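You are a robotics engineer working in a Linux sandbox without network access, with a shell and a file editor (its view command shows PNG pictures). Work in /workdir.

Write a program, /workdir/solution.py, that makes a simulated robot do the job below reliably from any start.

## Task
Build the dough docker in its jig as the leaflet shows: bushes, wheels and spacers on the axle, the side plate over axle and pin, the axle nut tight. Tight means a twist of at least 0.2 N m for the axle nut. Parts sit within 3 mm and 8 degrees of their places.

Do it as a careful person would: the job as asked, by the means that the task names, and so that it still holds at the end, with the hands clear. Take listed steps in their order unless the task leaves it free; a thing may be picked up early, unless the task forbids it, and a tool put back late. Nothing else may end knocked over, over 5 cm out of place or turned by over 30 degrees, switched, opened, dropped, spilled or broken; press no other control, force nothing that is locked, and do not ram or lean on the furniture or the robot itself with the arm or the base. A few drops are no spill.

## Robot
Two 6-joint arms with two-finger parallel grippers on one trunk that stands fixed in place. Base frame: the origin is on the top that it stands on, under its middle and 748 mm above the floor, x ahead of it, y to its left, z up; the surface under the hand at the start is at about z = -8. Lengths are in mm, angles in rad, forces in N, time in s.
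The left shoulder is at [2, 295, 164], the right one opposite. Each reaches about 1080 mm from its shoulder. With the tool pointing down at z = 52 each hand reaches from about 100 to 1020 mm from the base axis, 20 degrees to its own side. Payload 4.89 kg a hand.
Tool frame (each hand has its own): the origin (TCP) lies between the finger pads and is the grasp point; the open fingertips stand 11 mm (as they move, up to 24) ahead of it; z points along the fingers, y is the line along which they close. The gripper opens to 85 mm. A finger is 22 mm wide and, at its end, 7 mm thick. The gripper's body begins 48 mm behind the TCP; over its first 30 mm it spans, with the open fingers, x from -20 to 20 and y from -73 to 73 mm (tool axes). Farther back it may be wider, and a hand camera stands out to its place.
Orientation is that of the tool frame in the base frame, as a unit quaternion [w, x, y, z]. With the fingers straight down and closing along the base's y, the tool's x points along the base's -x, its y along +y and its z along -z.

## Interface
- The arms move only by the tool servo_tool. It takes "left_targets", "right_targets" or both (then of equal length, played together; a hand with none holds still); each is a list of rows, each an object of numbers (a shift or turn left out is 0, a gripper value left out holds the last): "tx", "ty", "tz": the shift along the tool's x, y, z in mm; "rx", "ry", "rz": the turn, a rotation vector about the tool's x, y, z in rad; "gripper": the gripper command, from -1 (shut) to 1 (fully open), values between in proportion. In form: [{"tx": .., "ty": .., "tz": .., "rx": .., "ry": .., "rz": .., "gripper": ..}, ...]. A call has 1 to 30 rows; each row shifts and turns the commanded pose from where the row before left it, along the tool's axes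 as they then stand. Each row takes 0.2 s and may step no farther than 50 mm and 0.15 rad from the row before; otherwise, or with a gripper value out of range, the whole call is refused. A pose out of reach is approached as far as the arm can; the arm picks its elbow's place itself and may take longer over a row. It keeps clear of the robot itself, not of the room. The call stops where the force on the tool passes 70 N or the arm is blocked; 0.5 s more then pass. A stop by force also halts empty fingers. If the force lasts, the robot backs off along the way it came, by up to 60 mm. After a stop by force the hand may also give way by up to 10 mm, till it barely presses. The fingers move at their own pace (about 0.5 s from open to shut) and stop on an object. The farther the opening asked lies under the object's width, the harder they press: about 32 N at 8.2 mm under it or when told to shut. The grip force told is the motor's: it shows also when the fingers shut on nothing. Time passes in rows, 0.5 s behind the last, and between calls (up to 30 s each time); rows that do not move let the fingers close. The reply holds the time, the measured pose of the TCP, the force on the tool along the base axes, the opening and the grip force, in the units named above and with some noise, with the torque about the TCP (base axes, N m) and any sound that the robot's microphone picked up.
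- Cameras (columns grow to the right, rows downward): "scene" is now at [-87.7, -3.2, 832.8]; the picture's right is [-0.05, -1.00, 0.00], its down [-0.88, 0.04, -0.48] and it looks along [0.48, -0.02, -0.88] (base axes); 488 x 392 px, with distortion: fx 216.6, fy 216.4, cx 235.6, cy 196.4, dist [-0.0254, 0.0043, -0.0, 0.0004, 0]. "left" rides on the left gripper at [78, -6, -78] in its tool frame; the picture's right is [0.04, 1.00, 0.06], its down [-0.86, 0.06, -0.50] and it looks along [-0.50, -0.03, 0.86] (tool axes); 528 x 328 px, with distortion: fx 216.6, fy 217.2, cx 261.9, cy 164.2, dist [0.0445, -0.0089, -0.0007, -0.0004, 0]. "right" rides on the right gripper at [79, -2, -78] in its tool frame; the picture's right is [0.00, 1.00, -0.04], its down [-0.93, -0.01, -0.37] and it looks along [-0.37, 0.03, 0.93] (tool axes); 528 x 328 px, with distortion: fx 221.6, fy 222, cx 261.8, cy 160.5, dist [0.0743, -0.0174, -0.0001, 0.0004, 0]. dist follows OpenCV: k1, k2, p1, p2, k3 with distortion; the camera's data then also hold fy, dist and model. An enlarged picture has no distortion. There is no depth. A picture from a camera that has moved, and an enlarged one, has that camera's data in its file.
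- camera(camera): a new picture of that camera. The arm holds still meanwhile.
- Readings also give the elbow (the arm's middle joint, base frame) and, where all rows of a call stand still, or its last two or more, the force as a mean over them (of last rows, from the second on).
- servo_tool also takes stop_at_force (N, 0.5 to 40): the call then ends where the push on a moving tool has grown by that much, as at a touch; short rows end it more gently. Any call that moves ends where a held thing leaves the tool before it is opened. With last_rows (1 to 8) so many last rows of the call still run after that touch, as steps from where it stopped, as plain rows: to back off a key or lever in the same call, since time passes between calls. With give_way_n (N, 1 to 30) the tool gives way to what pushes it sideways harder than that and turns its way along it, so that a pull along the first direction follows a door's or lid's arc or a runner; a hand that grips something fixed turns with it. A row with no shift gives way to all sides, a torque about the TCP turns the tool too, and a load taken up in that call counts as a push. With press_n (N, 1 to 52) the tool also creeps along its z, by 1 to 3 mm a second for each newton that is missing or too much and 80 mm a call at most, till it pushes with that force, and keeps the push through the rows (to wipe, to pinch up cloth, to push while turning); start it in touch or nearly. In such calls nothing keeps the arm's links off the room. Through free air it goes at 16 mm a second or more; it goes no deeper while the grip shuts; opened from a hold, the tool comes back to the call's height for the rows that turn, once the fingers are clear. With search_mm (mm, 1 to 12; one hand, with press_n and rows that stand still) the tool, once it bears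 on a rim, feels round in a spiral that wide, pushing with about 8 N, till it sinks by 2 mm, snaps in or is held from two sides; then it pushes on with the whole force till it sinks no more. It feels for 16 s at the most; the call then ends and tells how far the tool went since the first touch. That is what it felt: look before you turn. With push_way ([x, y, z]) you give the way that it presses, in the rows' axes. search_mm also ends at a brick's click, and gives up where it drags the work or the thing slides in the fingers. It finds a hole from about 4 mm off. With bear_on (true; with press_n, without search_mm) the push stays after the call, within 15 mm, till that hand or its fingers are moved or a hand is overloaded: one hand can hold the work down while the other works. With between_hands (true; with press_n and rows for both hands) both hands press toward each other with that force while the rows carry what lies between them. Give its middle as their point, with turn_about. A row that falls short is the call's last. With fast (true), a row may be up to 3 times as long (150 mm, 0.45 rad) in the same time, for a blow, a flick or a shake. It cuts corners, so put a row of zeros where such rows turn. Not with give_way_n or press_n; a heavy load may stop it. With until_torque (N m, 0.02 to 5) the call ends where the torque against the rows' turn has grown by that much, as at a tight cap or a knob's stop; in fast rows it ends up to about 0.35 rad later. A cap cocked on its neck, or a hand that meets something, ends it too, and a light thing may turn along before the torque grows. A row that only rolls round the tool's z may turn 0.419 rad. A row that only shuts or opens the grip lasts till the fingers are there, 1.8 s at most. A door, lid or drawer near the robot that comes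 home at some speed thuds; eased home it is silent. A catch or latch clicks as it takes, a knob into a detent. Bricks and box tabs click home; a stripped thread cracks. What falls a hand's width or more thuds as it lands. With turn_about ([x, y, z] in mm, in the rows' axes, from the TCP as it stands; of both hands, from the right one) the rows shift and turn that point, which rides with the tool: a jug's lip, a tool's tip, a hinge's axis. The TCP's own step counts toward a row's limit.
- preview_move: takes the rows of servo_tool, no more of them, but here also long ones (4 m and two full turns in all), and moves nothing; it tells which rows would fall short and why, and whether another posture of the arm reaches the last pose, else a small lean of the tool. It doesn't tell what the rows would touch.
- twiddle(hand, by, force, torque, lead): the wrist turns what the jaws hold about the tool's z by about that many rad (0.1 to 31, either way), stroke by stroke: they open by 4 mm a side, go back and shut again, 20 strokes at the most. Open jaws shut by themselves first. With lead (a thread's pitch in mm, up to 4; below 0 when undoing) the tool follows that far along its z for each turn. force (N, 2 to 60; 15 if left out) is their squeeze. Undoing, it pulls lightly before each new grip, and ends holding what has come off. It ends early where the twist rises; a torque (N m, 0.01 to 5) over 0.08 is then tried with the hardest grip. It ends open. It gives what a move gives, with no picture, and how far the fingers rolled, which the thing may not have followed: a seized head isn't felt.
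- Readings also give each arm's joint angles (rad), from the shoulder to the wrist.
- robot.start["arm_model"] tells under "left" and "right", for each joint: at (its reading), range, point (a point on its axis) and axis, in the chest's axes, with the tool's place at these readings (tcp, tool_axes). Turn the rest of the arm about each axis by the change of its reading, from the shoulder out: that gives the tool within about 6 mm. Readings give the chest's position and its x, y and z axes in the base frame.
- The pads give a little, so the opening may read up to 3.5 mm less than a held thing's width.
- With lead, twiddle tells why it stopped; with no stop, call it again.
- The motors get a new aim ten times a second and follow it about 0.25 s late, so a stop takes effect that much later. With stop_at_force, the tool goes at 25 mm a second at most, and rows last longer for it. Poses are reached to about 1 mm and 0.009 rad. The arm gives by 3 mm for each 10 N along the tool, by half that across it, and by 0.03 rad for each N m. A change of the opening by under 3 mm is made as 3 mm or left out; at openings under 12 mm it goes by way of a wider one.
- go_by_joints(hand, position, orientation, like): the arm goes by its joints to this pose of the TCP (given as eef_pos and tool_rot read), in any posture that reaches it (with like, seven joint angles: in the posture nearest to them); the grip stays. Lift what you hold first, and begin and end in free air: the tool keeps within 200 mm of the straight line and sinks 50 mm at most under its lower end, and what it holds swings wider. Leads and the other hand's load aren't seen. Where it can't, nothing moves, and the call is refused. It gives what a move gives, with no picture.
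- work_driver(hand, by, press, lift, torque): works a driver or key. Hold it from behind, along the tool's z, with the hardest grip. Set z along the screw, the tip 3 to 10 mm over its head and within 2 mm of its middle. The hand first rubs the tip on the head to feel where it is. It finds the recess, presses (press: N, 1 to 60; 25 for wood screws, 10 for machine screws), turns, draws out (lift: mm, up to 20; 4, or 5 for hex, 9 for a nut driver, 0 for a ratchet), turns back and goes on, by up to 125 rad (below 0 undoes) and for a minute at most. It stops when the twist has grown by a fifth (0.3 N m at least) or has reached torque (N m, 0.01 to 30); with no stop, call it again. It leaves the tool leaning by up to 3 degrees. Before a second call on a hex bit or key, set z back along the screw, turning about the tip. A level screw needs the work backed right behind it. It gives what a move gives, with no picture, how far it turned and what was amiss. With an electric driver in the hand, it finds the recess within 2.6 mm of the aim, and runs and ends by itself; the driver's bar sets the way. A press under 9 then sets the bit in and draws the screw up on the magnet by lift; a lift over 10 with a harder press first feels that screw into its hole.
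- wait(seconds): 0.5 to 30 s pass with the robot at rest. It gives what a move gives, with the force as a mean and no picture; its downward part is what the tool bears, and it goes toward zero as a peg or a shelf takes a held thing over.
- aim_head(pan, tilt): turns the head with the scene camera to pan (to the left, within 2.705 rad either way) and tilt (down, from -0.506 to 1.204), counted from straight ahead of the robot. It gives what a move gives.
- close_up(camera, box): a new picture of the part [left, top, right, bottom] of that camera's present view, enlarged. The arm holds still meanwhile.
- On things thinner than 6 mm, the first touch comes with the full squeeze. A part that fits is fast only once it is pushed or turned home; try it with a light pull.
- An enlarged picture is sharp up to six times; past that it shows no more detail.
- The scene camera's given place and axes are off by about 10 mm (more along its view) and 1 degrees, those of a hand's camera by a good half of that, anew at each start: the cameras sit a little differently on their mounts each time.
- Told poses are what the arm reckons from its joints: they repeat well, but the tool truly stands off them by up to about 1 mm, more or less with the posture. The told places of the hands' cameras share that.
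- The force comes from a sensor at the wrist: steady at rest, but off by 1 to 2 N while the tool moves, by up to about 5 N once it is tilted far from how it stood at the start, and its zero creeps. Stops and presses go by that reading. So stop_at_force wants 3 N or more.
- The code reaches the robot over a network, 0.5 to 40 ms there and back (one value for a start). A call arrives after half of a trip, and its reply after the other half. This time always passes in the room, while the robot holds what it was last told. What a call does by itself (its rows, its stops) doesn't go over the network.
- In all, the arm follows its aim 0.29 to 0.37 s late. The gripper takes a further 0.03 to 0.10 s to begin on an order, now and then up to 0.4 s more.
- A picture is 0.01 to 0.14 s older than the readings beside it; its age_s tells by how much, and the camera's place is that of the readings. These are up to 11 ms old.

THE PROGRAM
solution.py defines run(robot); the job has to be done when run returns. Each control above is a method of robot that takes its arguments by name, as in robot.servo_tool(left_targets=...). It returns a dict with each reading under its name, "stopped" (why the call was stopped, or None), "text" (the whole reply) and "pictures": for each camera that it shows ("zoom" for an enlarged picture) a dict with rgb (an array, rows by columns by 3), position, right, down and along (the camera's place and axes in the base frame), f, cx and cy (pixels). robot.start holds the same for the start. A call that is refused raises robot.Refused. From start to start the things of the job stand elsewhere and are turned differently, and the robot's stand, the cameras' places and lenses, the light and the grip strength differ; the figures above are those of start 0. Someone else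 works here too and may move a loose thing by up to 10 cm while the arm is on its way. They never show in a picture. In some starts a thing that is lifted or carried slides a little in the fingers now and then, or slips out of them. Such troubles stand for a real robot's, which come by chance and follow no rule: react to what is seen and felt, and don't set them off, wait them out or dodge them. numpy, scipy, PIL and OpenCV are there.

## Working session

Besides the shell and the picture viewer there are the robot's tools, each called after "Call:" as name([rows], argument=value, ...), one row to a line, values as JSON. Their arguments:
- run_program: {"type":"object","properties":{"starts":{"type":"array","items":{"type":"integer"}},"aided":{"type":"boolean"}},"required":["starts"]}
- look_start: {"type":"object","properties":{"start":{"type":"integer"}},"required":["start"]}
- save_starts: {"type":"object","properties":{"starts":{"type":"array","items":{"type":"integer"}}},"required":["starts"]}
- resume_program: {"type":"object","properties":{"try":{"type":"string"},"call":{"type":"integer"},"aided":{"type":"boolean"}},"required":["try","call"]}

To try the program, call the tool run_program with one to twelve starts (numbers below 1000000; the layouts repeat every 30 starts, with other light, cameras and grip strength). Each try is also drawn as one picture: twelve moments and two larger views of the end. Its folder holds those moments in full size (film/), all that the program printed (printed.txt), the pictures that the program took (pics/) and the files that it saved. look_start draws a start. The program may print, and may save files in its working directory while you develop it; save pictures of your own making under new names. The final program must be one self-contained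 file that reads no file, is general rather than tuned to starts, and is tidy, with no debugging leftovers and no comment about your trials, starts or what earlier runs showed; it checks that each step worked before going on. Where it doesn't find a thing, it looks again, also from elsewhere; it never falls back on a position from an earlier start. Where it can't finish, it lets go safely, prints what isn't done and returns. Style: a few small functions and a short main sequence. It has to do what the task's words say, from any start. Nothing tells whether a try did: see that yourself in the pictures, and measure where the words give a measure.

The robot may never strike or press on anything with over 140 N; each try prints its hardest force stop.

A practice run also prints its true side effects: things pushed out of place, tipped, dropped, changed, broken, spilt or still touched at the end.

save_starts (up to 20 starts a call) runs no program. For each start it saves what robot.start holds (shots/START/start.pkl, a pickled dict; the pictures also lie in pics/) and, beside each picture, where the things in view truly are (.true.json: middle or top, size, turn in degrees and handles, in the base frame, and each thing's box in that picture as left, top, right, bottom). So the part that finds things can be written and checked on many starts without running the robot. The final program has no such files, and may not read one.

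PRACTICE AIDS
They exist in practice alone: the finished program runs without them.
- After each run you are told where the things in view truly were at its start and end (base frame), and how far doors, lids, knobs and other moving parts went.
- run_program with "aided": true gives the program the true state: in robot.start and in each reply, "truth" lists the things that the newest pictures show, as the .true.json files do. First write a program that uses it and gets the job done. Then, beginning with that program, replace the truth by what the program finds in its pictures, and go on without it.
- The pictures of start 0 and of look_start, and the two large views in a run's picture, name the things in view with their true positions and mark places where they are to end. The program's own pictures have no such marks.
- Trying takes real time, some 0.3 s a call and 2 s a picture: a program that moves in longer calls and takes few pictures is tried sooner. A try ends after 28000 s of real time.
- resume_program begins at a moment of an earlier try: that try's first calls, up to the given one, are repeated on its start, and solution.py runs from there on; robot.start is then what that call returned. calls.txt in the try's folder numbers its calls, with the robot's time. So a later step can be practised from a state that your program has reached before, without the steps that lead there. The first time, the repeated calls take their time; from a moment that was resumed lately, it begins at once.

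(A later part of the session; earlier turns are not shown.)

```bash
cd /workdir; cat dev/p1_vision.py
```

```text
# ---------------------------------------------------------------- the things' shapes

def circle(radius, z, x=0, y=0, count=32):
    angle = np.linspace(0, 2 * np.pi, count + 1)
    return np.c_[x + radius * np.cos(angle), y + radius * np.sin(angle), np.full(count + 1, z)]


def stroke(corners, count):
    sides = [np.linspace(a, b, count, endpoint=False) for a, b in zip(corners, corners[1:])]
    return np.vstack(sides + [corners[-1]])


def oblong(x0, x1, half, z, count=10):
    return stroke([(x0, -half, z), (x1, -half, z), (x1, half, z), (x0, half, z), (x0, -half, z)], count)


BORE = [(7.0, 0), (5.9, 1.2)]
SPIKE = stroke([(19, -2.8, 7.5), (27.6, -1.5, 7.5), (27.6, 1.5, 7.5), (19, 2.8, 7.5)], 3)

# A shape is a list of (outline, depth): a solid that reaches so far down from its outline, or at
# depth 0 only a line. All but the leaflet share one scale, which is measured at the jig.
SHAPES = {
    "bush": [(circle(9.1, 10, count=48), 10)] + [(circle(r, 10 - d, count=24), 0) for r, d in BORE],
    "spacer": [(circle(11.8, 10, count=48), 10)] + [(circle(r, 10 - d, count=24), 0) for r, d in BORE],
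    "wheel": [(circle(17.2, 14), 4)] + [(circle(r, 14 - d, count=20), 0) for r, d in BORE]
             + [(SPIKE @ turn(k * np.pi / 5), 0) for k in range(10)],
    "nut": [(circle(12.95, 15, count=48), 10), (circle(6.5, 4.9, count=24), 5)]
           + [(circle(r, z, count=16), 0) for r, z in ((4.3, 15), (3.3, 14), (4.3, -0.2), (3.3, -0.2))],
    "plate": [(oblong(-39, 39, 13, 5, 14), 5)] + [(circle(3.8, 5, x, count=20), 0) for x in (-26, 26)],
    "jig": [(oblong(-34.7, 205, 50, 14.4, 24), 0)]
           + [(circle(3.4, 17, x, y, 8), 0) for x in (-24, 110) for y in (-39, 39)]
           + [(stroke([(30, w, 22), (-w, w, 22), (-w, -w, 22), (30, -w, 22)], 6), 0) for w in (13, 23.4)],
    "frame": [(circle(5.15, 152.2), 30), (circle(3.1, 166.2, count=12), 14), (circle(1.9, 167.5, count=16), 0),
              (oblong(47, 57, 13, 151.8), 30), (circle(3.1, 160.4, 52, count=16), 8.6),
              (circle(2.0, 161.5, 52, count=16), 0)],
    "leaflet": [(stroke([(-97, -212, 3), (58, -212, 267), (58, 212, 267), (-97, 212, 3), (-97, -212, 3)], 40), 0)],
}
SYMMETRY = {"wheel": np.pi / 5, "plate": np.pi}
RADIUS = {"bush": 9.1, "spacer": 11.8, "wheel": 27.6, "nut": 13, "plate": 39}
HEIGHT = {"bush": 10, "spacer": 10, "wheel": 14, "nut": 15, "plate": 5}
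WAIST = {"bush": 5, "spacer": 5, "wheel": 7, "nut": 10, "plate": 2.5}
# The tilts at which a part is looked for: one that has fallen may lean, stand on its rim or lie upside down.
TILTS = {"bush": (0, 0.5, 1, np.pi / 2), "spacer": (0, 0.5, 1, np.pi / 2), "wheel": (0, 0.3, 0.65),
         "nut": (0, 0.66, np.pi / 2, 2.5, np.pi), "plate": (0, 0.22, 0.5)}

# How a part is known: the least evidence from afar, the low and high ends of its usual tint, and the mix of log
# colours in which it stands out from the table. A tint is log(red / green), log(green / blue) and
# log(brightness / that of the surroundings).
LOOKS = {"bush": (0.76, (-0.4, -0.3, -9), (0.12, 0.3, -0.45), (-1, -1, -1)),
         "spacer": (0.66, (0.38, -9, -9), (9, 9, 9), (1, -1, 0)),
         "wheel": (0.54, (-0.35, -0.3, -9), (0.25, 0.35, 9), (1, 1, 1)),
         "nut": (0.84, (-0.3, 0.35, -9), (0.45, 9, 9), (0.2, 0.8, -1)),
         "plate": (0.64, (-0.45, -0.35, -9), (0.3, 0.35, 9), (0, 0, 0))}


def hidden(points, eye, outline, depth):
    """Which points have this convex solid between them and the eye."""
    along = np.diff(outline, axis=0)
    normals = np.cross(along / np.linalg.norm(along, axis=1)[:, None], [0, 0, 1])
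    limits = np.r_[(normals * outline[1:]).sum(1) - 0.05, outline[0, 2] - 1.5, depth - outline[0, 2]]
    normals = np.vstack([normals, [0, 0, 1], [0, 0, -1]])
    rate = (eye - points) @ normals.T + 1e-9
    crossing = (limits - points @ normals.T) / rate
    return np.where(rate < 0, crossing, 0).max(1) < np.where(rate > 0, crossing, 1).min(1)


def tilting(kind, tilt):
    """The turn and the shift that tilt a shape about its waist and keep its lowest point at its foot."""
    if not tilt:
        return np.eye(3), np.zeros(3)
    corners = np.vstack([outline - [0, 0, dz] for outline, depth in SHAPES[kind]
                         for dz in (0, 14 if kind == "wheel" and depth else depth)])
    return tip(tilt), np.array([-WAIST[kind] * np.sin(tilt), 0, -(corners @ tip(tilt)[2]).min()])


def edges(kind, place, scale, eye):
    """The edges of a thing that show from the eye, as short segments, tilted but not yet placed."""
    axes, shift = tilting(kind, place[4])
    eye, lines = ((eye - place[:3]) @ turn(place[3]) / scale - shift) @ axes, []
    for outline, depth in SHAPES[kind]:
        lines.append(outline)
        if 5 <= depth < 20:
            lines.append(outline - [0, 0, depth])
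        if depth > 5:
            facing = np.cross(np.diff(outline, axis=0), eye - outline[1:])[:, 2] < 0
            lines += [stroke([p, p - [0, 0, depth]], int(depth / 3))
                      for p in outline[:-1][facing != np.roll(facing, 1)]]
    segments = np.vstack([np.stack([points[:-1], points[1:]], 1) for points in lines])
    for outline, depth in SHAPES[kind]:
        if depth:
            segments = segments[~hidden(segments.mean(1), eye, outline, depth)]
    return segments @ axes.T + shift


def change(kind, old, new):
    """The least shift, turn and tilt that bring a part from one place to the other."""
    period = 2 * np.pi if 0 < new[4] < np.pi else SYMMETRY.get(kind, 1e-6)
    return np.r_[(new - old)[:3], wrap(new[3] - old[3], period), new[4] - old[4]]


def placed(points, place, scale):
    return scale * np.asarray(points) @ turn(place[3]).T + place[:3]


# ---------------------------------------------------------------- seeing

def gradients(layers):
    """The products xx, xy, yy of the colour gradients."""
    smooth = cv2.GaussianBlur(np.sqrt(layers + 8), (0, 0), 1)
    x, y = cv2.Sobel(smooth, -1, 1, 0) / 8, cv2.Sobel(smooth, -1, 0, 1) / 8
    return (x * x).sum(2), (x * y).sum(2), (y * y).sum(2)


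def doubled(segments):
    """Cosine and sine of twice the angle of each segment's normal."""
    along = segments[:, 1] - segments[:, 0]
    angle = 2 * np.arctan2(along[:, 0], -along[:, 1])
    return np.c_[np.cos(angle), np.sin(angle)]


class View:
    """An enlarged picture. The mount corrects its camera's told place (mm) and axes (0.01 rad).

    A view for brass has yellowness as a fourth layer, in which glints don't hide the outline.
    """

    def __init__(self, picture, mount, brass=False):
        self.picture, self.mount, self.brass, self.rgb = picture, mount, brass, picture["rgb"]
        self.axes = np.array([picture["right"], picture["down"], picture["along"]])
        self.focal, self.middle = picture["f"], np.array([picture["cx"], picture["cy"]])
        yellow = np.log(self.rgb + 5.0) @ LOOKS["nut"][3] * brass
        self.layers = np.float32(np.dstack([self.rgb, 400 * np.clip(yellow - np.median(yellow), 0.1, 0.6) ** 2]))
        self.products = gradients(self.layers)
        self.grain = 3 * np.median(self.products[0] + self.products[2]) + 1e-3

    @property
    def eye(self):
        return self.picture["position"] + self.mount[:3] @ self.axes

    def project(self, points):
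        local = (points - self.eye) @ self.axes.T @ cv2.Rodrigues(self.mount[3:] / 100)[0].T
        return self.middle + self.focal * local[..., :2] / local[..., 2:]

    def shows(self, points):
        pixels = self.project(points)
        return ((pixels > 1) & (pixels < np.array(self.rgb.shape[1::-1]) - 2)).all(-1)

    def colour(self, points):
        column, row = self.project(points).T
        return np.array([map_coordinates(c, [row, column], float, 1, "nearest") for c in self.rgb.transpose(2, 0, 1)]).T

    def plan(self, corner, size, cell):
        """The edges' doubled directions, redrawn on a level grid that starts at this corner."""
        square = np.float32([[0, 0], [size[0], 0], size, [0, size[1]]])
        warp = cv2.getPerspectiveTransform(np.float32(self.project(corner + np.c_[square * cell, [0] * 4])), square)
        blur = 0.4 * cell * self.focal / np.linalg.norm(corner - self.eye)
        layers = cv2.GaussianBlur(self.layers, (0, 0), blur)
        xx, xy, yy = gradients(cv2.warpPerspective(layers, warp, size, borderValue=[np.nan] * 4))
        floor = 3 * np.nanmedian(np.append(xx + yy, 0)) + 1e-3
        return np.nan_to_num(np.dstack([xx - yy, 2 * xy]) / (xx + yy + floor)[..., None]).astype(np.float32)

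    def match(self, kind, guess, scale, reach, yaws, cell):
        """(score, place) for each spot within reach of the guess where the shape fits, best first."""
        level = guess[2] + scale * np.mean([outline[:, 2].mean() for outline, _ in SHAPES[kind]])
        drawn, steps = [], int(reach / cell)
        for yaw in yaws:
            place = np.r_[guess[:3], yaw, guess[4]]
            rays = placed(edges(kind, place, scale, self.eye), place, scale) - self.eye
            drawn.append((self.eye + rays * (level - self.eye[2]) / rays[..., 2:])[..., :2] / cell)
        low = np.vstack(drawn).min((0, 1))
        width, height = (np.vstack(drawn).max((0, 1)) - low).astype(int) + 2
        field = self.plan(np.r_[(low - steps) * cell, level], (width + 2 * steps, height + 2 * steps), cell)
        scores = []
        for segments in drawn:
            column, row = np.round(segments.mean(1) - low).astype(int).T
            weight = np.minimum(np.linalg.norm(segments[:, 1] - segments[:, 0], axis=1), 2)[:, None]
            pattern = weight * (doubled(segments) - np.average(doubled(segments), 0, weight[:, 0]))
            template = np.zeros((height, width, 2), np.float32)
            np.add.at(template, (row, column), pattern / (pattern * doubled(segments)).sum())
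            scores.append(cv2.matchTemplate(field, template, cv2.TM_CCORR))
        best, which = np.max(scores, 0), np.argmax(scores, 0)
        peaks = sorted(zip(*np.nonzero(best == maximum_filter(best, 9))), key=lambda p: -best[p])[:8]
        return [(best[j, i], np.array([guess[0] + (i - steps) * cell, guess[1] + (j - steps) * cell, guess[2],
                                       yaws[which[j, i]], guess[4]])) for j, i in peaks]

    def snap(self, kind, place, scale, reach):
        """For each edge of the shape: its point, the picture's edge next to it, its normal and a weight."""
        segments = edges(kind, place, scale, self.eye)
        pixels = self.project(placed(segments, place, scale))
        normal = (pixels[:, 1] - pixels[:, 0]) @ [[0, 1], [-1, 0]]
        normal /= np.linalg.norm(normal, axis=1)[:, None]
        offset = np.linspace(-2 * reach, 2 * reach, 41)
        probe = pixels.mean(1)[:, None] + offset[:, None] * normal[:, None]
        xx, xy, yy = (map_coordinates(p, [probe[..., 1], probe[..., 0]], order=1) for p in self.products)
        nx, ny = normal[:, :1], normal[:, 1:]
        strength = np.sqrt(np.abs(xx * nx * nx + 2 * xy * nx * ny + yy * ny * ny))
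        strength *= (strength == maximum_filter(strength, (1, 3), mode="constant", cval=np.inf))
        strength *= np.exp(-(offset / reach) ** 2 / 2)
        found = probe[np.arange(len(probe)), strength.argmax(1)]
        return segments.mean(1), found, normal * np.minimum(strength.max(1) / 0.15, 1)[:, None]

    def misfit(self, snapped, place, scale):
        points, found, normal = snapped
        return ((self.project(placed(points, place, scale)) - found) * normal).sum(1)

    def refine(self, kind, place, scale):
        """The place, shifted and turned on its level till the shape lies on the picture's edges."""
        free = np.array([1, 1, 0, 0.03 * (0 < place[4] < np.pi or kind in (*SYMMETRY, "frame")), 0])
        for reach in (3, 1.5):
            snapped = self.snap(kind, place, scale, reach)
            fit = least_squares(lambda x: np.r_[self.misfit(snapped, place + x * free, scale), 0.1 * x],
                                np.zeros(5), loss="cauchy", f_scale=reach / 2)
            place = place + fit.x * free
        return place

    def scores(self, kind, place, scale):
        """For eight directions, how well the picture's edges run along the shape's, from 0 (chance) to 1."""
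        pixels = self.project(placed(edges(kind, place, scale, self.eye), place, scale))
        xx, xy, yy = (map_coordinates(p, pixels.mean(1).T[::-1], order=1) for p in self.products)
        agreement = (np.c_[xx - yy, 2 * xy] * doubled(pixels)).sum(1) / (xx + yy + self.grain)
        lengths = np.linalg.norm(pixels[:, 1] - pixels[:, 0], axis=1)
        weights = lengths * (1 + circle(1, 0, count=8)[1:, :2] @ doubled(pixels).T) ** 3
        return weights @ agreement / weights.sum(1)

    def shades(self, kind, place, scale):
        """The log colours of the pixels within the shape's silhouette, and of those in a band round it."""
        (axes, shift), mask = tilting(kind, place[4]), np.zeros(self.rgb.shape[:2], np.uint8)
        for outline, depth in SHAPES[kind]:
            corners = placed(np.vstack([outline, outline - [0, 0, depth]]) @ axes.T + shift, place, scale)
            cv2.fillConvexPoly(mask, cv2.convexHull(np.int32(16 * self.project(corners))), 1, shift=4)
        band = maximum_filter(mask, 1 + 2 * int(1 + 5 * self.focal / np.linalg.norm(place[:3] - self.eye)))
        return np.log(self.rgb[mask > 0] + 5.0), np.log(self.rgb[band > mask] + 5.0)

    def evidence(self, kind, place, scale):
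        """How much edges and colours speak for such a part at the place."""
        (inside, around), (_, low, high, mix) = self.shades(kind, place, scale), LOOKS[kind]
        if not len(inside) or not len(around):
            return 0
        (red, green, blue), scores = np.median(inside, 0), self.scores(kind, place, scale)
        tint = np.array([red - green, green - blue, green - np.median(around[:, 1])])
        between = (np.median(inside @ mix) + np.median(around @ mix)) / 2
        contrast = np.subtract(*(np.clip(shades @ mix - between, -0.1, 0.1).mean() for shades in (inside, around)))
        strangeness = np.linalg.norm(tint - np.clip(tint, low, high))
        return (scores.min() + scores.mean()) / 2 + 4 * max(contrast - 0.1, 0) - 2.5 * strangeness

    def spot(self, kind, middle, scale, reach, least, tilts=(0,), levels=(0,)):
        """(merit, place) wherever near the middle such a part shows, at one of the tilts and levels."""
        if kind == "nut" and not self.brass:
            return View(self.picture, self.mount, True).spot(kind, middle, scale, reach, least, tilts, levels)
        found, yaws = [], np.arange(0, np.pi, 0.08 if kind in SYMMETRY else 0.2)
        for tilt, level in itertools.product(tilts, levels):
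            askew, guess = 0 < tilt < np.pi, np.r_[raised(middle, level)[:3], 0, tilt]
            for half in [yaws, yaws + np.pi] if askew else [yaws[yaws < SYMMETRY.get(kind, 0.01)]]:
                peaks = self.match(kind, guess, scale, reach, half, 0.8 if reach > 30 else 0.4)
                for place in [self.refine(kind, peak, scale) for fit, peak in peaks if fit >= min(0.35, peaks[0][0])]:
                    evidence = self.evidence(kind, place, scale)
                    collar_shows = kind == "nut" and (self.eye - place[:3]) @ turn(place[3]) @ tip(tilt)[:, 2] < 0
                    if evidence > least:
                        found.append((evidence + 0.05 * (collar_shows or -askew) - 0.004 * level, place))
        return found


def calibrate(sightings, jig, scale, doubt):
    """Fit a camera's mount to its (view, kind) sightings of jig and frame; give their places and scale.

    The doubt, from 0 to 1, tells how far the given place and scale may be changed for that. The fit is made
    several times, each beginning with another half of the sightings, so that false matches are outvoted.
    """
    spread = np.r_[7, 7, 10, 1.2, 1.2, 1.2, doubt * np.array([30, 30, 8, 0.1, 0, 0.04, 1, 1, 0, 0.01, 0])]
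    prior, random = np.r_[np.zeros(6), jig, scale, np.zeros(5)], np.random.default_rng(0)

    def unpack(x):
        x = prior + x * spread
        sightings[0][0].mount[:] = x[:6]
        return {"jig": x[6:11], "frame": x[6:11] + x[12:]}, x[11]

    def misfit(x, snaps, reach):
        places, size = unpack(x)
        return np.concatenate([view.misfit(snapped, places[kind], size) for view, kind, snapped in snaps]
                              + [np.repeat(x * reach / 3, 16)])

    def improve(x, chosen, search, reach):
        (places, size), snaps = unpack(x), []
        for view, kind in chosen:
            place = places[kind]
            if search:
                yaws = place[3] + np.linspace(-1, 1, 9) * search / 600
                place = view.match(kind, place, size, search, yaws, 1.2 if kind == "jig" else 0.5)[0][1]
            snaps.append((view, kind, view.snap(kind, place, size, reach)))
        loss = "soft_l1" if search else "cauchy"
        return least_squares(misfit, x, loss=loss, f_scale=reach / 2, args=(snaps, reach)).x

    fits = [(0, np.zeros(17))]
    for attempt in range(12):
        half = [sightings[k] for k in random.permutation(len(sightings))[::2]]
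        fit = improve(best(fits) * (attempt % 2), half, 50, 5)
        for search, reach in ((20, 4), (0, 4), (8, 3), (0, 3), (0, 2), (0, 1.5), (0, 1.5)):
            fit = improve(fit, sightings, search, reach)
        places, scale = unpack(fit)
        fits.append((np.mean([view.scores(kind, places[kind], scale) for view, kind in sightings]), fit))
    if max(score for score, _ in fits) < 0.54:
        raise Trouble("the pictures of the jig do not agree")
    return unpack(best(fits))


class Camera:
    """One camera, with the correction of its mount."""

    def __init__(self, robot, name, arm=None):
        self.robot, self.name, self.arm = robot, name, arm
        self.mount, self.lens = np.zeros(6), robot.start["pictures"][name]
        origin, axes = self.carrier()
        self.offset = (self.lens["position"] - origin) @ axes
        self.axes = np.array([self.lens[k] for k in ("right", "down", "along")]) @ axes

    def carrier(self):
        return (self.arm.read("eef_pos"), self.arm.axes) if self.arm else (np.zeros(3), np.eye(3))

    def slope(self, place):
        """How far the line of sight to this place runs along x and y for each mm that it rises."""
        origin, axes = self.carrier()
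        ray = origin + axes @ self.offset - raised(place, 8)[:3]
        return ray[:2] / ray[2]

    def look(self, points, margin):
        """A close-up of these points and a level margin round them, or None if they are out of view."""
        points = np.vstack([np.atleast_2d(points) + margin * np.array([x, y, 0])
                            for x, y in ((1, 0), (0, 1), (-1, 0), (0, -1))])
        origin, axes = self.carrier()
        local = ((points - origin) @ axes - self.offset) @ self.axes.T - self.mount[:3]
        local = local @ cv2.Rodrigues(self.mount[3:] / 100)[0].T
        pixels = [self.lens["cx"], self.lens["cy"]] + self.lens["f"] * local[:, :2] / local[:, 2:]
        size, middle = np.array(self.lens["rgb"].shape[1::-1]), (pixels.min(0) + pixels.max(0)) / 2
        if local[:, 2].min() < 20 or (middle < 0).any() or (middle > size).any():
            return None
        least = max(1 / 6, self.lens["f"] / local[:, 2].mean() / 5)
        half = size / 2 * np.clip(1.08 * (np.ptp(pixels, axis=0) / size).max(), least, 0.95)
        middle = np.clip(middle, half, size - half)
        reply = self.robot.close_up(camera=self.name, box=[float(v) for v in np.r_[middle - half, middle + half]])
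        return View(reply["pictures"]["zoom"], self.mount)

    def look_at(self, kind, place, scale, margin):
        return self.look(placed(np.vstack([outline for outline, _ in SHAPES[kind]]), place, scale), margin)
```

```bash
cd /workdir; cat dev/p2_motion.py dev/p3_bench.py
```

```text
# ---------------------------------------------------------------- the arms

SIDE = {"left": 1, "right": -1}
DOWN = np.diag([-1.0, 1.0, -1.0])
UPPER_ARM, FOREARM, WRIST_OFFSET, WRIST_LINK, TOOL_LENGTH = 425, 392, 134, 100, 242
JOINT_LIMITS = np.array([[-2.2, -1.5, 0.3, -1.0, 0.4, -2.95], [2.2, 1.7, 2.76, 4.6, 2.75, 2.95]])
MAST = [((0, 0, 20), (0, 0, 170), 48), ((-20, 0, 200), (-110, 0, 800), 45)]
ROW_KEYS = ("tx", "ty", "tz", "rx", "ry", "rz")


def tool_axes(pose):
    return turn(pose[3]) @ DOWN @ tip(pose[4])


def backed(pose, dz):
    """The pose, drawn up by dz and back the way that the hand leans."""
    return pose + dz * np.r_[turn(pose[3]) @ [pose[4], 0, 1], 0, 0]


def fingertip(gap):
    """How far the fingertips stand ahead of the TCP at this opening."""
    return np.interp(gap, [0, 22, 35, 50, 65, 75, 85], [24, 24.2, 23.3, 21.1, 17.8, 14.8, 11])


def balls(capsules):
    """Rows of (x, y, z, radius) that fill the given (end, end, radius) capsules."""
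    return np.vstack([np.linspace([*a, r], [*b, r], int(np.linalg.norm(np.subtract(a, b)) / r) + 2)
                      for a, b, r in capsules])


def hand_balls(pose, gap, load=0):
    """Balls that fill the hand with its camera and a load of this radius."""
    half, end = gap / 2, fingertip(gap)
    capsules = [((0, -25, -68), (0, 25, -68), 20), ((0, 0, -112), (0, 0, -260), 43),
                ((-45, 0, -98), (-45, 0, -115), 23), ((45, 0, -108), (86, 0, -92), 25)]
    if load:
        capsules.append(((5 - load, 0, end - 4), (load - 5, 0, end - 4), 5))
    for s in (-1, 1):
        capsules += [((-8, s * (half + 4), end - 4), (8, s * (half + 4), end - 4), 4),
                     ((0, s * (half + 7), end - 14), (0, s * (half + 7), end - 45), 9),
                     ((0, s * (half + 15), end - 52), (0, s * (46 + half / 4), -60), 17)]
    body = balls(capsules)
    body[:, :3] = body[:, :3] @ tool_axes(pose).T + pose[:3]
    return body


def gap_between(a, b):
    return (cdist(a[:, :3], b[:, :3]) - a[:, 3:] - b[:, 3]).min()


def line(a, b, step=40):
    """The poses that lead from a to b in even steps."""
    span = np.subtract(b, a)
    count = max(np.linalg.norm(span[:3]) / step, np.linalg.norm(span[3:]) / 0.13)
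    return np.linspace(a, b, int(count) + 2)[1:]


class Arm:
    """One arm: its readings, its geometry and its moves."""

    def __init__(self, robot, side):
        self.robot, self.side, self.reading = robot, side, robot.start
        self.base = np.add(robot.start["chest position"], robot.start["arm_model"][side]["point"][0])
        self.camera = Camera(robot, side, self)
        self.lookouts = self.parked = None  # its poses for searching the table, and its body at the first of them
        self.frame = self.scale = None  # the docker frame's place and size, as this hand has measured them
        self.holds = self.hold = None  # the kind of part in the fingers, and its place against the hand

    def read(self, name):
        return np.array(self.reading[f"{self.side}_{name}"])

    @property
    def gap(self):
        return float(self.read("finger_gap"))

    @property
    def axes(self):
        return Rotation.from_quat(np.roll(self.read("tool_rot"), -1)).as_matrix()

    @property
    def pose(self):
        axes = self.axes
        yaw, lean = np.arctan2(-axes[0, 1], axes[1, 1]), np.arctan2(axes[2, 0], -axes[2, 2])
        return self.unwound([*self.read("eef_pos"), yaw, lean])

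    @property
    def load(self):
        return np.r_[placed(self.hold[:3], self.pose, 1), self.pose[3] + self.hold[3], 0]

    def hand(self, pose, gap):
        return hand_balls(pose, gap, RADIUS.get(self.holds, 0))

    def body(self, pose):
        """Balls that fill what the other arm has to keep off, with this one at the pose."""
        arm = np.vstack([balls(self.posture(pose)[1]), hand_balls(pose, 85)])
        return np.vstack([arm + [0, 0, 0, 32], balls(MAST)])

    def unwound(self, pose):
        """The same pose, with its yaw counted from the middle of the wrist's range."""
        pose, (joints, _) = np.array(pose, float), self.posture(pose)
        middle = SIDE[self.side] * (joints[5] - joints[0])
        pose[3] = middle + wrap(pose[3] - middle)
        return pose

    def posture(self, pose):
        """The joint angles at this pose, elbow up, and the links as capsules from the base out."""
        mirror, axes = np.diag([1, -SIDE[self.side], 1]), tool_axes(pose)
        wrist = pose[:3] - TOOL_LENGTH * axes[:, 2]
        x, y, z = mirror @ (wrist - self.base)
        ahead = np.sqrt(max(x * x + y * y - WRIST_OFFSET ** 2, 0))
        pan = np.arctan2(y, x) - np.arctan2(WRIST_OFFSET, ahead)
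        rest = turn(-pan) @ mirror @ axes @ mirror @ DOWN
        pitch, bend, roll = Rotation.from_matrix(rest).as_euler("YXZ")
        out, up = ahead - WRIST_LINK * np.cos(pitch), z + WRIST_LINK * np.sin(pitch)
        fold = np.arccos(np.clip((out ** 2 + up ** 2 - UPPER_ARM ** 2 - FOREARM ** 2)
                                 / (2 * UPPER_ARM * FOREARM), -1, 1))
        lift = np.arctan2(out, up) - np.arctan2(FOREARM * np.sin(fold), UPPER_ARM + FOREARM * np.cos(fold))
        ex, ez = UPPER_ARM * np.sin(lift), UPPER_ARM * np.cos(lift)
        links = [((0, 0, -130), (0, 0, 0), 72), ((0, 0, 0), (0, 155, 0), 62), ((0, 138, 0), (ex, 138, ez), 52),
                 ((ex, 25, ez), (ex, 145, ez), 60), ((ex, 7, ez), (out, 7, up), 42),
                 ((out, -10, up), (out, WRIST_OFFSET, up), 45),
                 ((out, WRIST_OFFSET, up), (ahead, WRIST_OFFSET, z), 48)]
        frame = mirror @ turn(pan)
        return (np.array([pan, lift, fold, lift + fold - pitch, np.pi / 2 - bend, -roll]),
                [(self.base + frame @ a, self.base + frame @ b, r) for a, b, r in links])

    def rows(self, poses):
        """The argument of servo_tool that leads from here through these poses."""
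        rows, place, axes = [], self.read("eef_pos"), self.axes
        for pose in poses:
            twist = Rotation.from_matrix(axes.T @ tool_axes(pose)).as_rotvec()
            rows.append(dict(zip(ROW_KEYS, map(float, [*(axes.T @ (pose[:3] - place)), *twist]))))
            place, axes = pose[:3], tool_axes(pose)
        return {f"{self.side}_targets": rows}

    def reaches(self, poses):
        thinned = poses[::-(len(poses) // 30 + 1)][::-1]
        return "fall short" not in self.robot.preview_move(**self.rows(thinned))["text"]

    def call(self, control, **arguments):
        """Use a control that moves this arm; tell why it stopped, or None."""
        self.reading = getattr(self.robot, control)(**arguments)
        if self.holds and (self.gap < 4 or "left the tool" in (self.reading["stopped"] or "")):
            kind, self.holds = self.holds, None
            raise Trouble(f"the {kind} slipped out of the fingers")
        return self.reading["stopped"]

    def follow(self, poses):
        """Go through the poses, and aim at the last one anew while the hand is off it."""
        for first in range(0, len(poses) + 60, 30):
            stop = self.call("servo_tool", **self.rows(poses[min(first, len(poses) - 1):first + 30]))
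            if stop:
                raise Trouble(stop)
            off = np.linalg.norm(self.pose[:3] - poses[:first + 30][-1][:3])
            if off > 20:
                break
            if off < 2.5 and first + 30 >= len(poses):
                return
        raise Trouble(f"the {self.side} hand fell short")

    def move(self, pose, step=25):
        self.follow(line(self.pose, self.unwound(pose), step))

    def feel(self, pose, force, step=3):
        """Move straight toward the pose; tell whether a touch ended the move."""
        step = max(step, np.linalg.norm(pose[:3] - self.pose[:3]) / 29)
        rows = self.rows(line(self.pose, self.unwound(pose), step))
        stop = self.call("servo_tool", **rows, stop_at_force=force)
        if stop and "force" not in stop:
            raise Trouble(stop)
        return bool(stop)

    def grip(self, gap):
        self.call("servo_tool", **{f"{self.side}_targets": [{"gripper": float(min(gap, 85) / 42.5 - 1)}]})

    def let_go(self):
        self.holds = None
        self.grip(self.gap + 12)

    def search(self):
        """Bear down lightly and feel round till the load sinks."""
        self.call("servo_tool", **{f"{self.side}_targets": [{"tz": 0}] * 2}, press_n=8, search_mm=3)


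# ---------------------------------------------------------------- the bench

HALF_DEPTH, HALF_LENGTH = 448, 615  # of the table, which has walls behind it and beyond its right end
# Boxes (x0, x1, half width, height) that enclose the jig with the docker, the leaning leaflet and the walls.
BULK = {"jig": [(-35, 205, 50, 14.5), (-24, 200, 24, 24), (41, 63, 24, 74), (136, 200, 24, 100), (57, 192, 15, 103),
                (-28, 28, 14, 138), (-22, 22, 22, 138), (-14, 14, 28, 138), (-13, 65, 13, 170)],
        "leaflet": [(x - 101, 100, 214, 1.7 * (x + 16)) for x in range(0, 160, 16)],
        "back wall": [(HALF_DEPTH - 15, 3000, 3000, 3000)], "end wall": [(HALF_LENGTH + 60, 3000, 3000, 3000)]}
# Poses of the left hand (the right one mirrors them) from which, or past which, the table is searched.
LOOKOUTS = [(500, 400, 400, 0, 0), (440, 160, 420, 0, 0), (380, 330, 300, -1.5, 0.3), (400, 480, 300, 0.5, 0.4)]
HOVER = 72


class Bench:
    """The robot at its table: what is known to stand where, and the ways between."""

    def __init__(self, robot):
        self.arms = {side: Arm(robot, side) for side in SIDE}
        self.scene = Camera(robot, "scene")
        self.scale, self.table, self.fixtures = 0.97, np.array([340.0, 0, -5, 0, 0]), {}
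        self.parts, self.wood, self.surveyed = [], np.empty((0, 3)), False
        self.astray = set()  # the kinds of which a part may lie askew or on something
        self.blanks = []  # the (kind, place) pairs that a close look did not bear out
        self.tried = []  # the grasps tried in the present step
        self.tight = False  # whether the nut has taken the torque
        self.random = np.random.default_rng(0)

    def other(self, arm):
        return next(other for other in self.arms.values() if other is not arm)

    def loaded_arm(self):
        return next((arm for arm in self.arms.values() if arm.holds), None)

    def arm_at_axle(self):
        return next((arm for arm in self.arms.values()
                     if np.linalg.norm((arm.pose - raised(arm.frame, 200))[:3]) < 110), None)

    def room(self, body):
        """How far each of these balls keeps from the fixtures; below 0 where it is in one."""
        room = np.full(len(body), np.inf)
        for name, (place, scale) in self.fixtures.items():
            x, y, z = ((body[:, :3] - place[:3]) @ turn(place[3])).T[:, :, None]
            x0, x1, half, height = scale * np.array(BULK[name]).T
            outside = np.array([np.maximum(x0 - x, x - x1), abs(y) - half, z - height])
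            distance = np.linalg.norm(np.maximum(outside, 0), axis=0) + np.minimum(outside.max(0), 0)
            room = np.minimum(room, distance.min(1) - body[:, 3])
        return room

    def in_the_open(self, points, eye, margin):
        """Which points lie over the table, where the eye sees them past the fixtures."""
        rays = np.linspace(points, points + 0.6 * (eye - points), 60).reshape(-1, 3)
        within = (abs((points - self.table[:3]) @ turn(self.table[3])) < [HALF_DEPTH, HALF_LENGTH, np.inf]).all(-1)
        return within & (self.room(np.c_[rays, np.full(len(rays), margin)]).reshape(60, -1).min(0) > 0)

    def forget(self, place):
        self.parts = [(kind, known) for kind, known in self.parts if np.linalg.norm((known - place)[:2]) > 13]

    def note(self, kind, place):
        self.forget(place)
        self.parts.append((kind, place))

    def blank(self, kind, place):
        return any(name == kind and np.linalg.norm((place - blank)[:2]) < 6 for name, blank in self.blanks)

    def scan(self, camera, x, y, wanted, lenience=0):
        """Note the parts and the loose wood seen round this spot; the lenience is for the wanted kind."""
        middle, reach = np.array([x, y, self.table[2]]), 140
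        view = camera.look(middle, reach + 20)
        if view is None:
            return
        found = [(merit, kind, place) for kind, (least, *_) in LOOKS.items()
                 for merit, place in view.spot(kind, middle, self.scale, reach, least - lenience * (kind == wanted),
                                               TILTS[kind] if kind in self.astray & {wanted} else (0,))]
        for _, kind, place in sorted(found, key=lambda entry: entry[0]):
            if self.in_the_open(raised(place, 26)[:3], view.eye, 0) and not self.blank(kind, place):
                self.note(kind, place)
        steps = np.arange(-reach, reach, 6)
        grid = middle + [(dx, dy, 14) for dx in steps for dy in steps]
        red, green, blue = view.colour(grid).T + 5
        warm = (red > 1.5 * blue) & (red > 1.1 * green) & view.shows(grid) & self.in_the_open(grid, view.eye, 8)
        wood = np.vstack([self.wood, grid[binary_opening(warm.reshape(len(steps), -1), np.ones((2, 2))).ravel()]])
        self.wood = wood[cdist(wood[:, :2], [(0, 0)] + [place[:2] for _, place in self.parts]).min(1) > 22]

    def clutter(self, but=None):
        """Balls that fill the loose things, but for the part at the given place."""
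        things = [np.c_[self.wood + [0, 0, dz], np.full(len(self.wood), 4)] for dz in (-8, 12, 32)]
        for kind, place in self.parts:
            if place is not but:
                half, radius = (28, 14) if kind == "plate" else (0, RADIUS[kind] * self.scale)
                things.append(balls([(*placed([(-half, 0, 5), (half, 0, 5)], place, self.scale), radius)]))
        return np.vstack(things + [balls(MAST)])

    def clearance(self, arm, pose, gap, beside):
        """How far the arm keeps from table, fixtures, itself and the balls beside it; below 0 if out of reach."""
        joints, links = arm.posture(pose)
        if (joints < JOINT_LIMITS[0]).any() or (joints > JOINT_LIMITS[1]).any():
            return -100
        hand, wrist = arm.hand(pose, gap), balls(links[5:])
        whole = np.vstack([hand, wrist, balls(links[2:5])])
        return min(self.room(whole).min(), gap_between(whole, beside), gap_between(hand, balls(links[4:5])) + 15,
                   gap_between(np.vstack([hand, wrist]), balls(links[:3])) - 25,
                   (whole[:, 2] - whole[:, 3])[whole[:, 3] > 18].min() - self.table[2])

    def ease(self, arm, pose, gap, clutter):
        """The least room that the hand has on its way down to the pose, with the other one parked."""
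        return min(gap_between(hand_balls(pose, gap), clutter),
                   *(self.clearance(arm, backed(pose, dz), gap, self.other(arm).parked) for dz in (0, HOVER)))

    def routes(self, start, goal):
        """Ways from start to goal as lists of corners, the plainest first."""
        yield [start, goal]
        low, high = sorted([start, goal], key=lambda pose: pose[2])
        for rise, share in itertools.product((0, 60, 130, 200), (0.7, 0.4, 0)):
            foot = low + share * (high - low) * [1, 1, 0, 1, 1]
            corners = [low, foot, raised(foot, high[2] + rise - low[2]), raised(high, rise), high]
            yield corners if low is start else corners[::-1]
        bound = np.r_[np.maximum(np.maximum(abs(start[:2]), abs(goal[:2])), 480), 500, 9, 1]
        for spread in np.linspace(0.2, 1, 1500):
            detour = spread * self.random.normal([40, 0, 120, 0, 0], [110, 110, 80, 0.6, 0.3], (2, 5))
            yield [start, *np.clip([start, goal] + detour, -bound, bound), goal]

    def rise(self, arm):
        """Draw the hand up if it is down among the things."""
        for dz in range(0, 200, 10):
            pose = backed(arm.pose, dz)
            if pose[2] > self.table[2] + HOVER - 10 and self.room(arm.hand(pose, arm.gap)).min() > -3:
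                return arm.move(backed(pose, 30)) if dz else None

    def go(self, arm, goal):
        """Bring the hand to the pose by a way that is clear and stays above the loose things."""
        self.rise(arm)
        start, goal = arm.pose, arm.unwound(goal)
        if (abs(goal - start) < [3, 3, 3, 0.03, 0.03]).all():
            return
        beside = self.other(arm).body(self.other(arm).pose)
        here, there = (self.clearance(arm, pose, arm.gap, beside) for pose in (start, goal))
        needed = min(25, here - 3, max(there - 3, -4))
        lowest = min(start[2], goal[2]) - 1
        ways = (np.vstack([line(a, b) for a, b in zip(corners, corners[1:])]) for corners in self.routes(start, goal))
        clear = (way for way in ways
                 if all(pose[2] > lowest and self.clearance(arm, pose, arm.gap, beside) > needed for pose in way))
        for way in itertools.islice(clear, 25):
            if arm.reaches(way):
                return arm.follow(way)
        raise Trouble(f"the {arm.side} hand finds no clear way")

    def park(self, lookout=0):
        for arm in sorted(self.arms.values(), key=lambda arm: -SIDE[arm.side] * arm.pose[1]):
            self.go(arm, arm.lookouts[lookout])

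    def reach(self, arm, goal):
        """Park the other hand, and bring this one to the pose."""
        self.go(self.other(arm), self.other(arm).lookouts[0])
        self.go(arm, goal)
```

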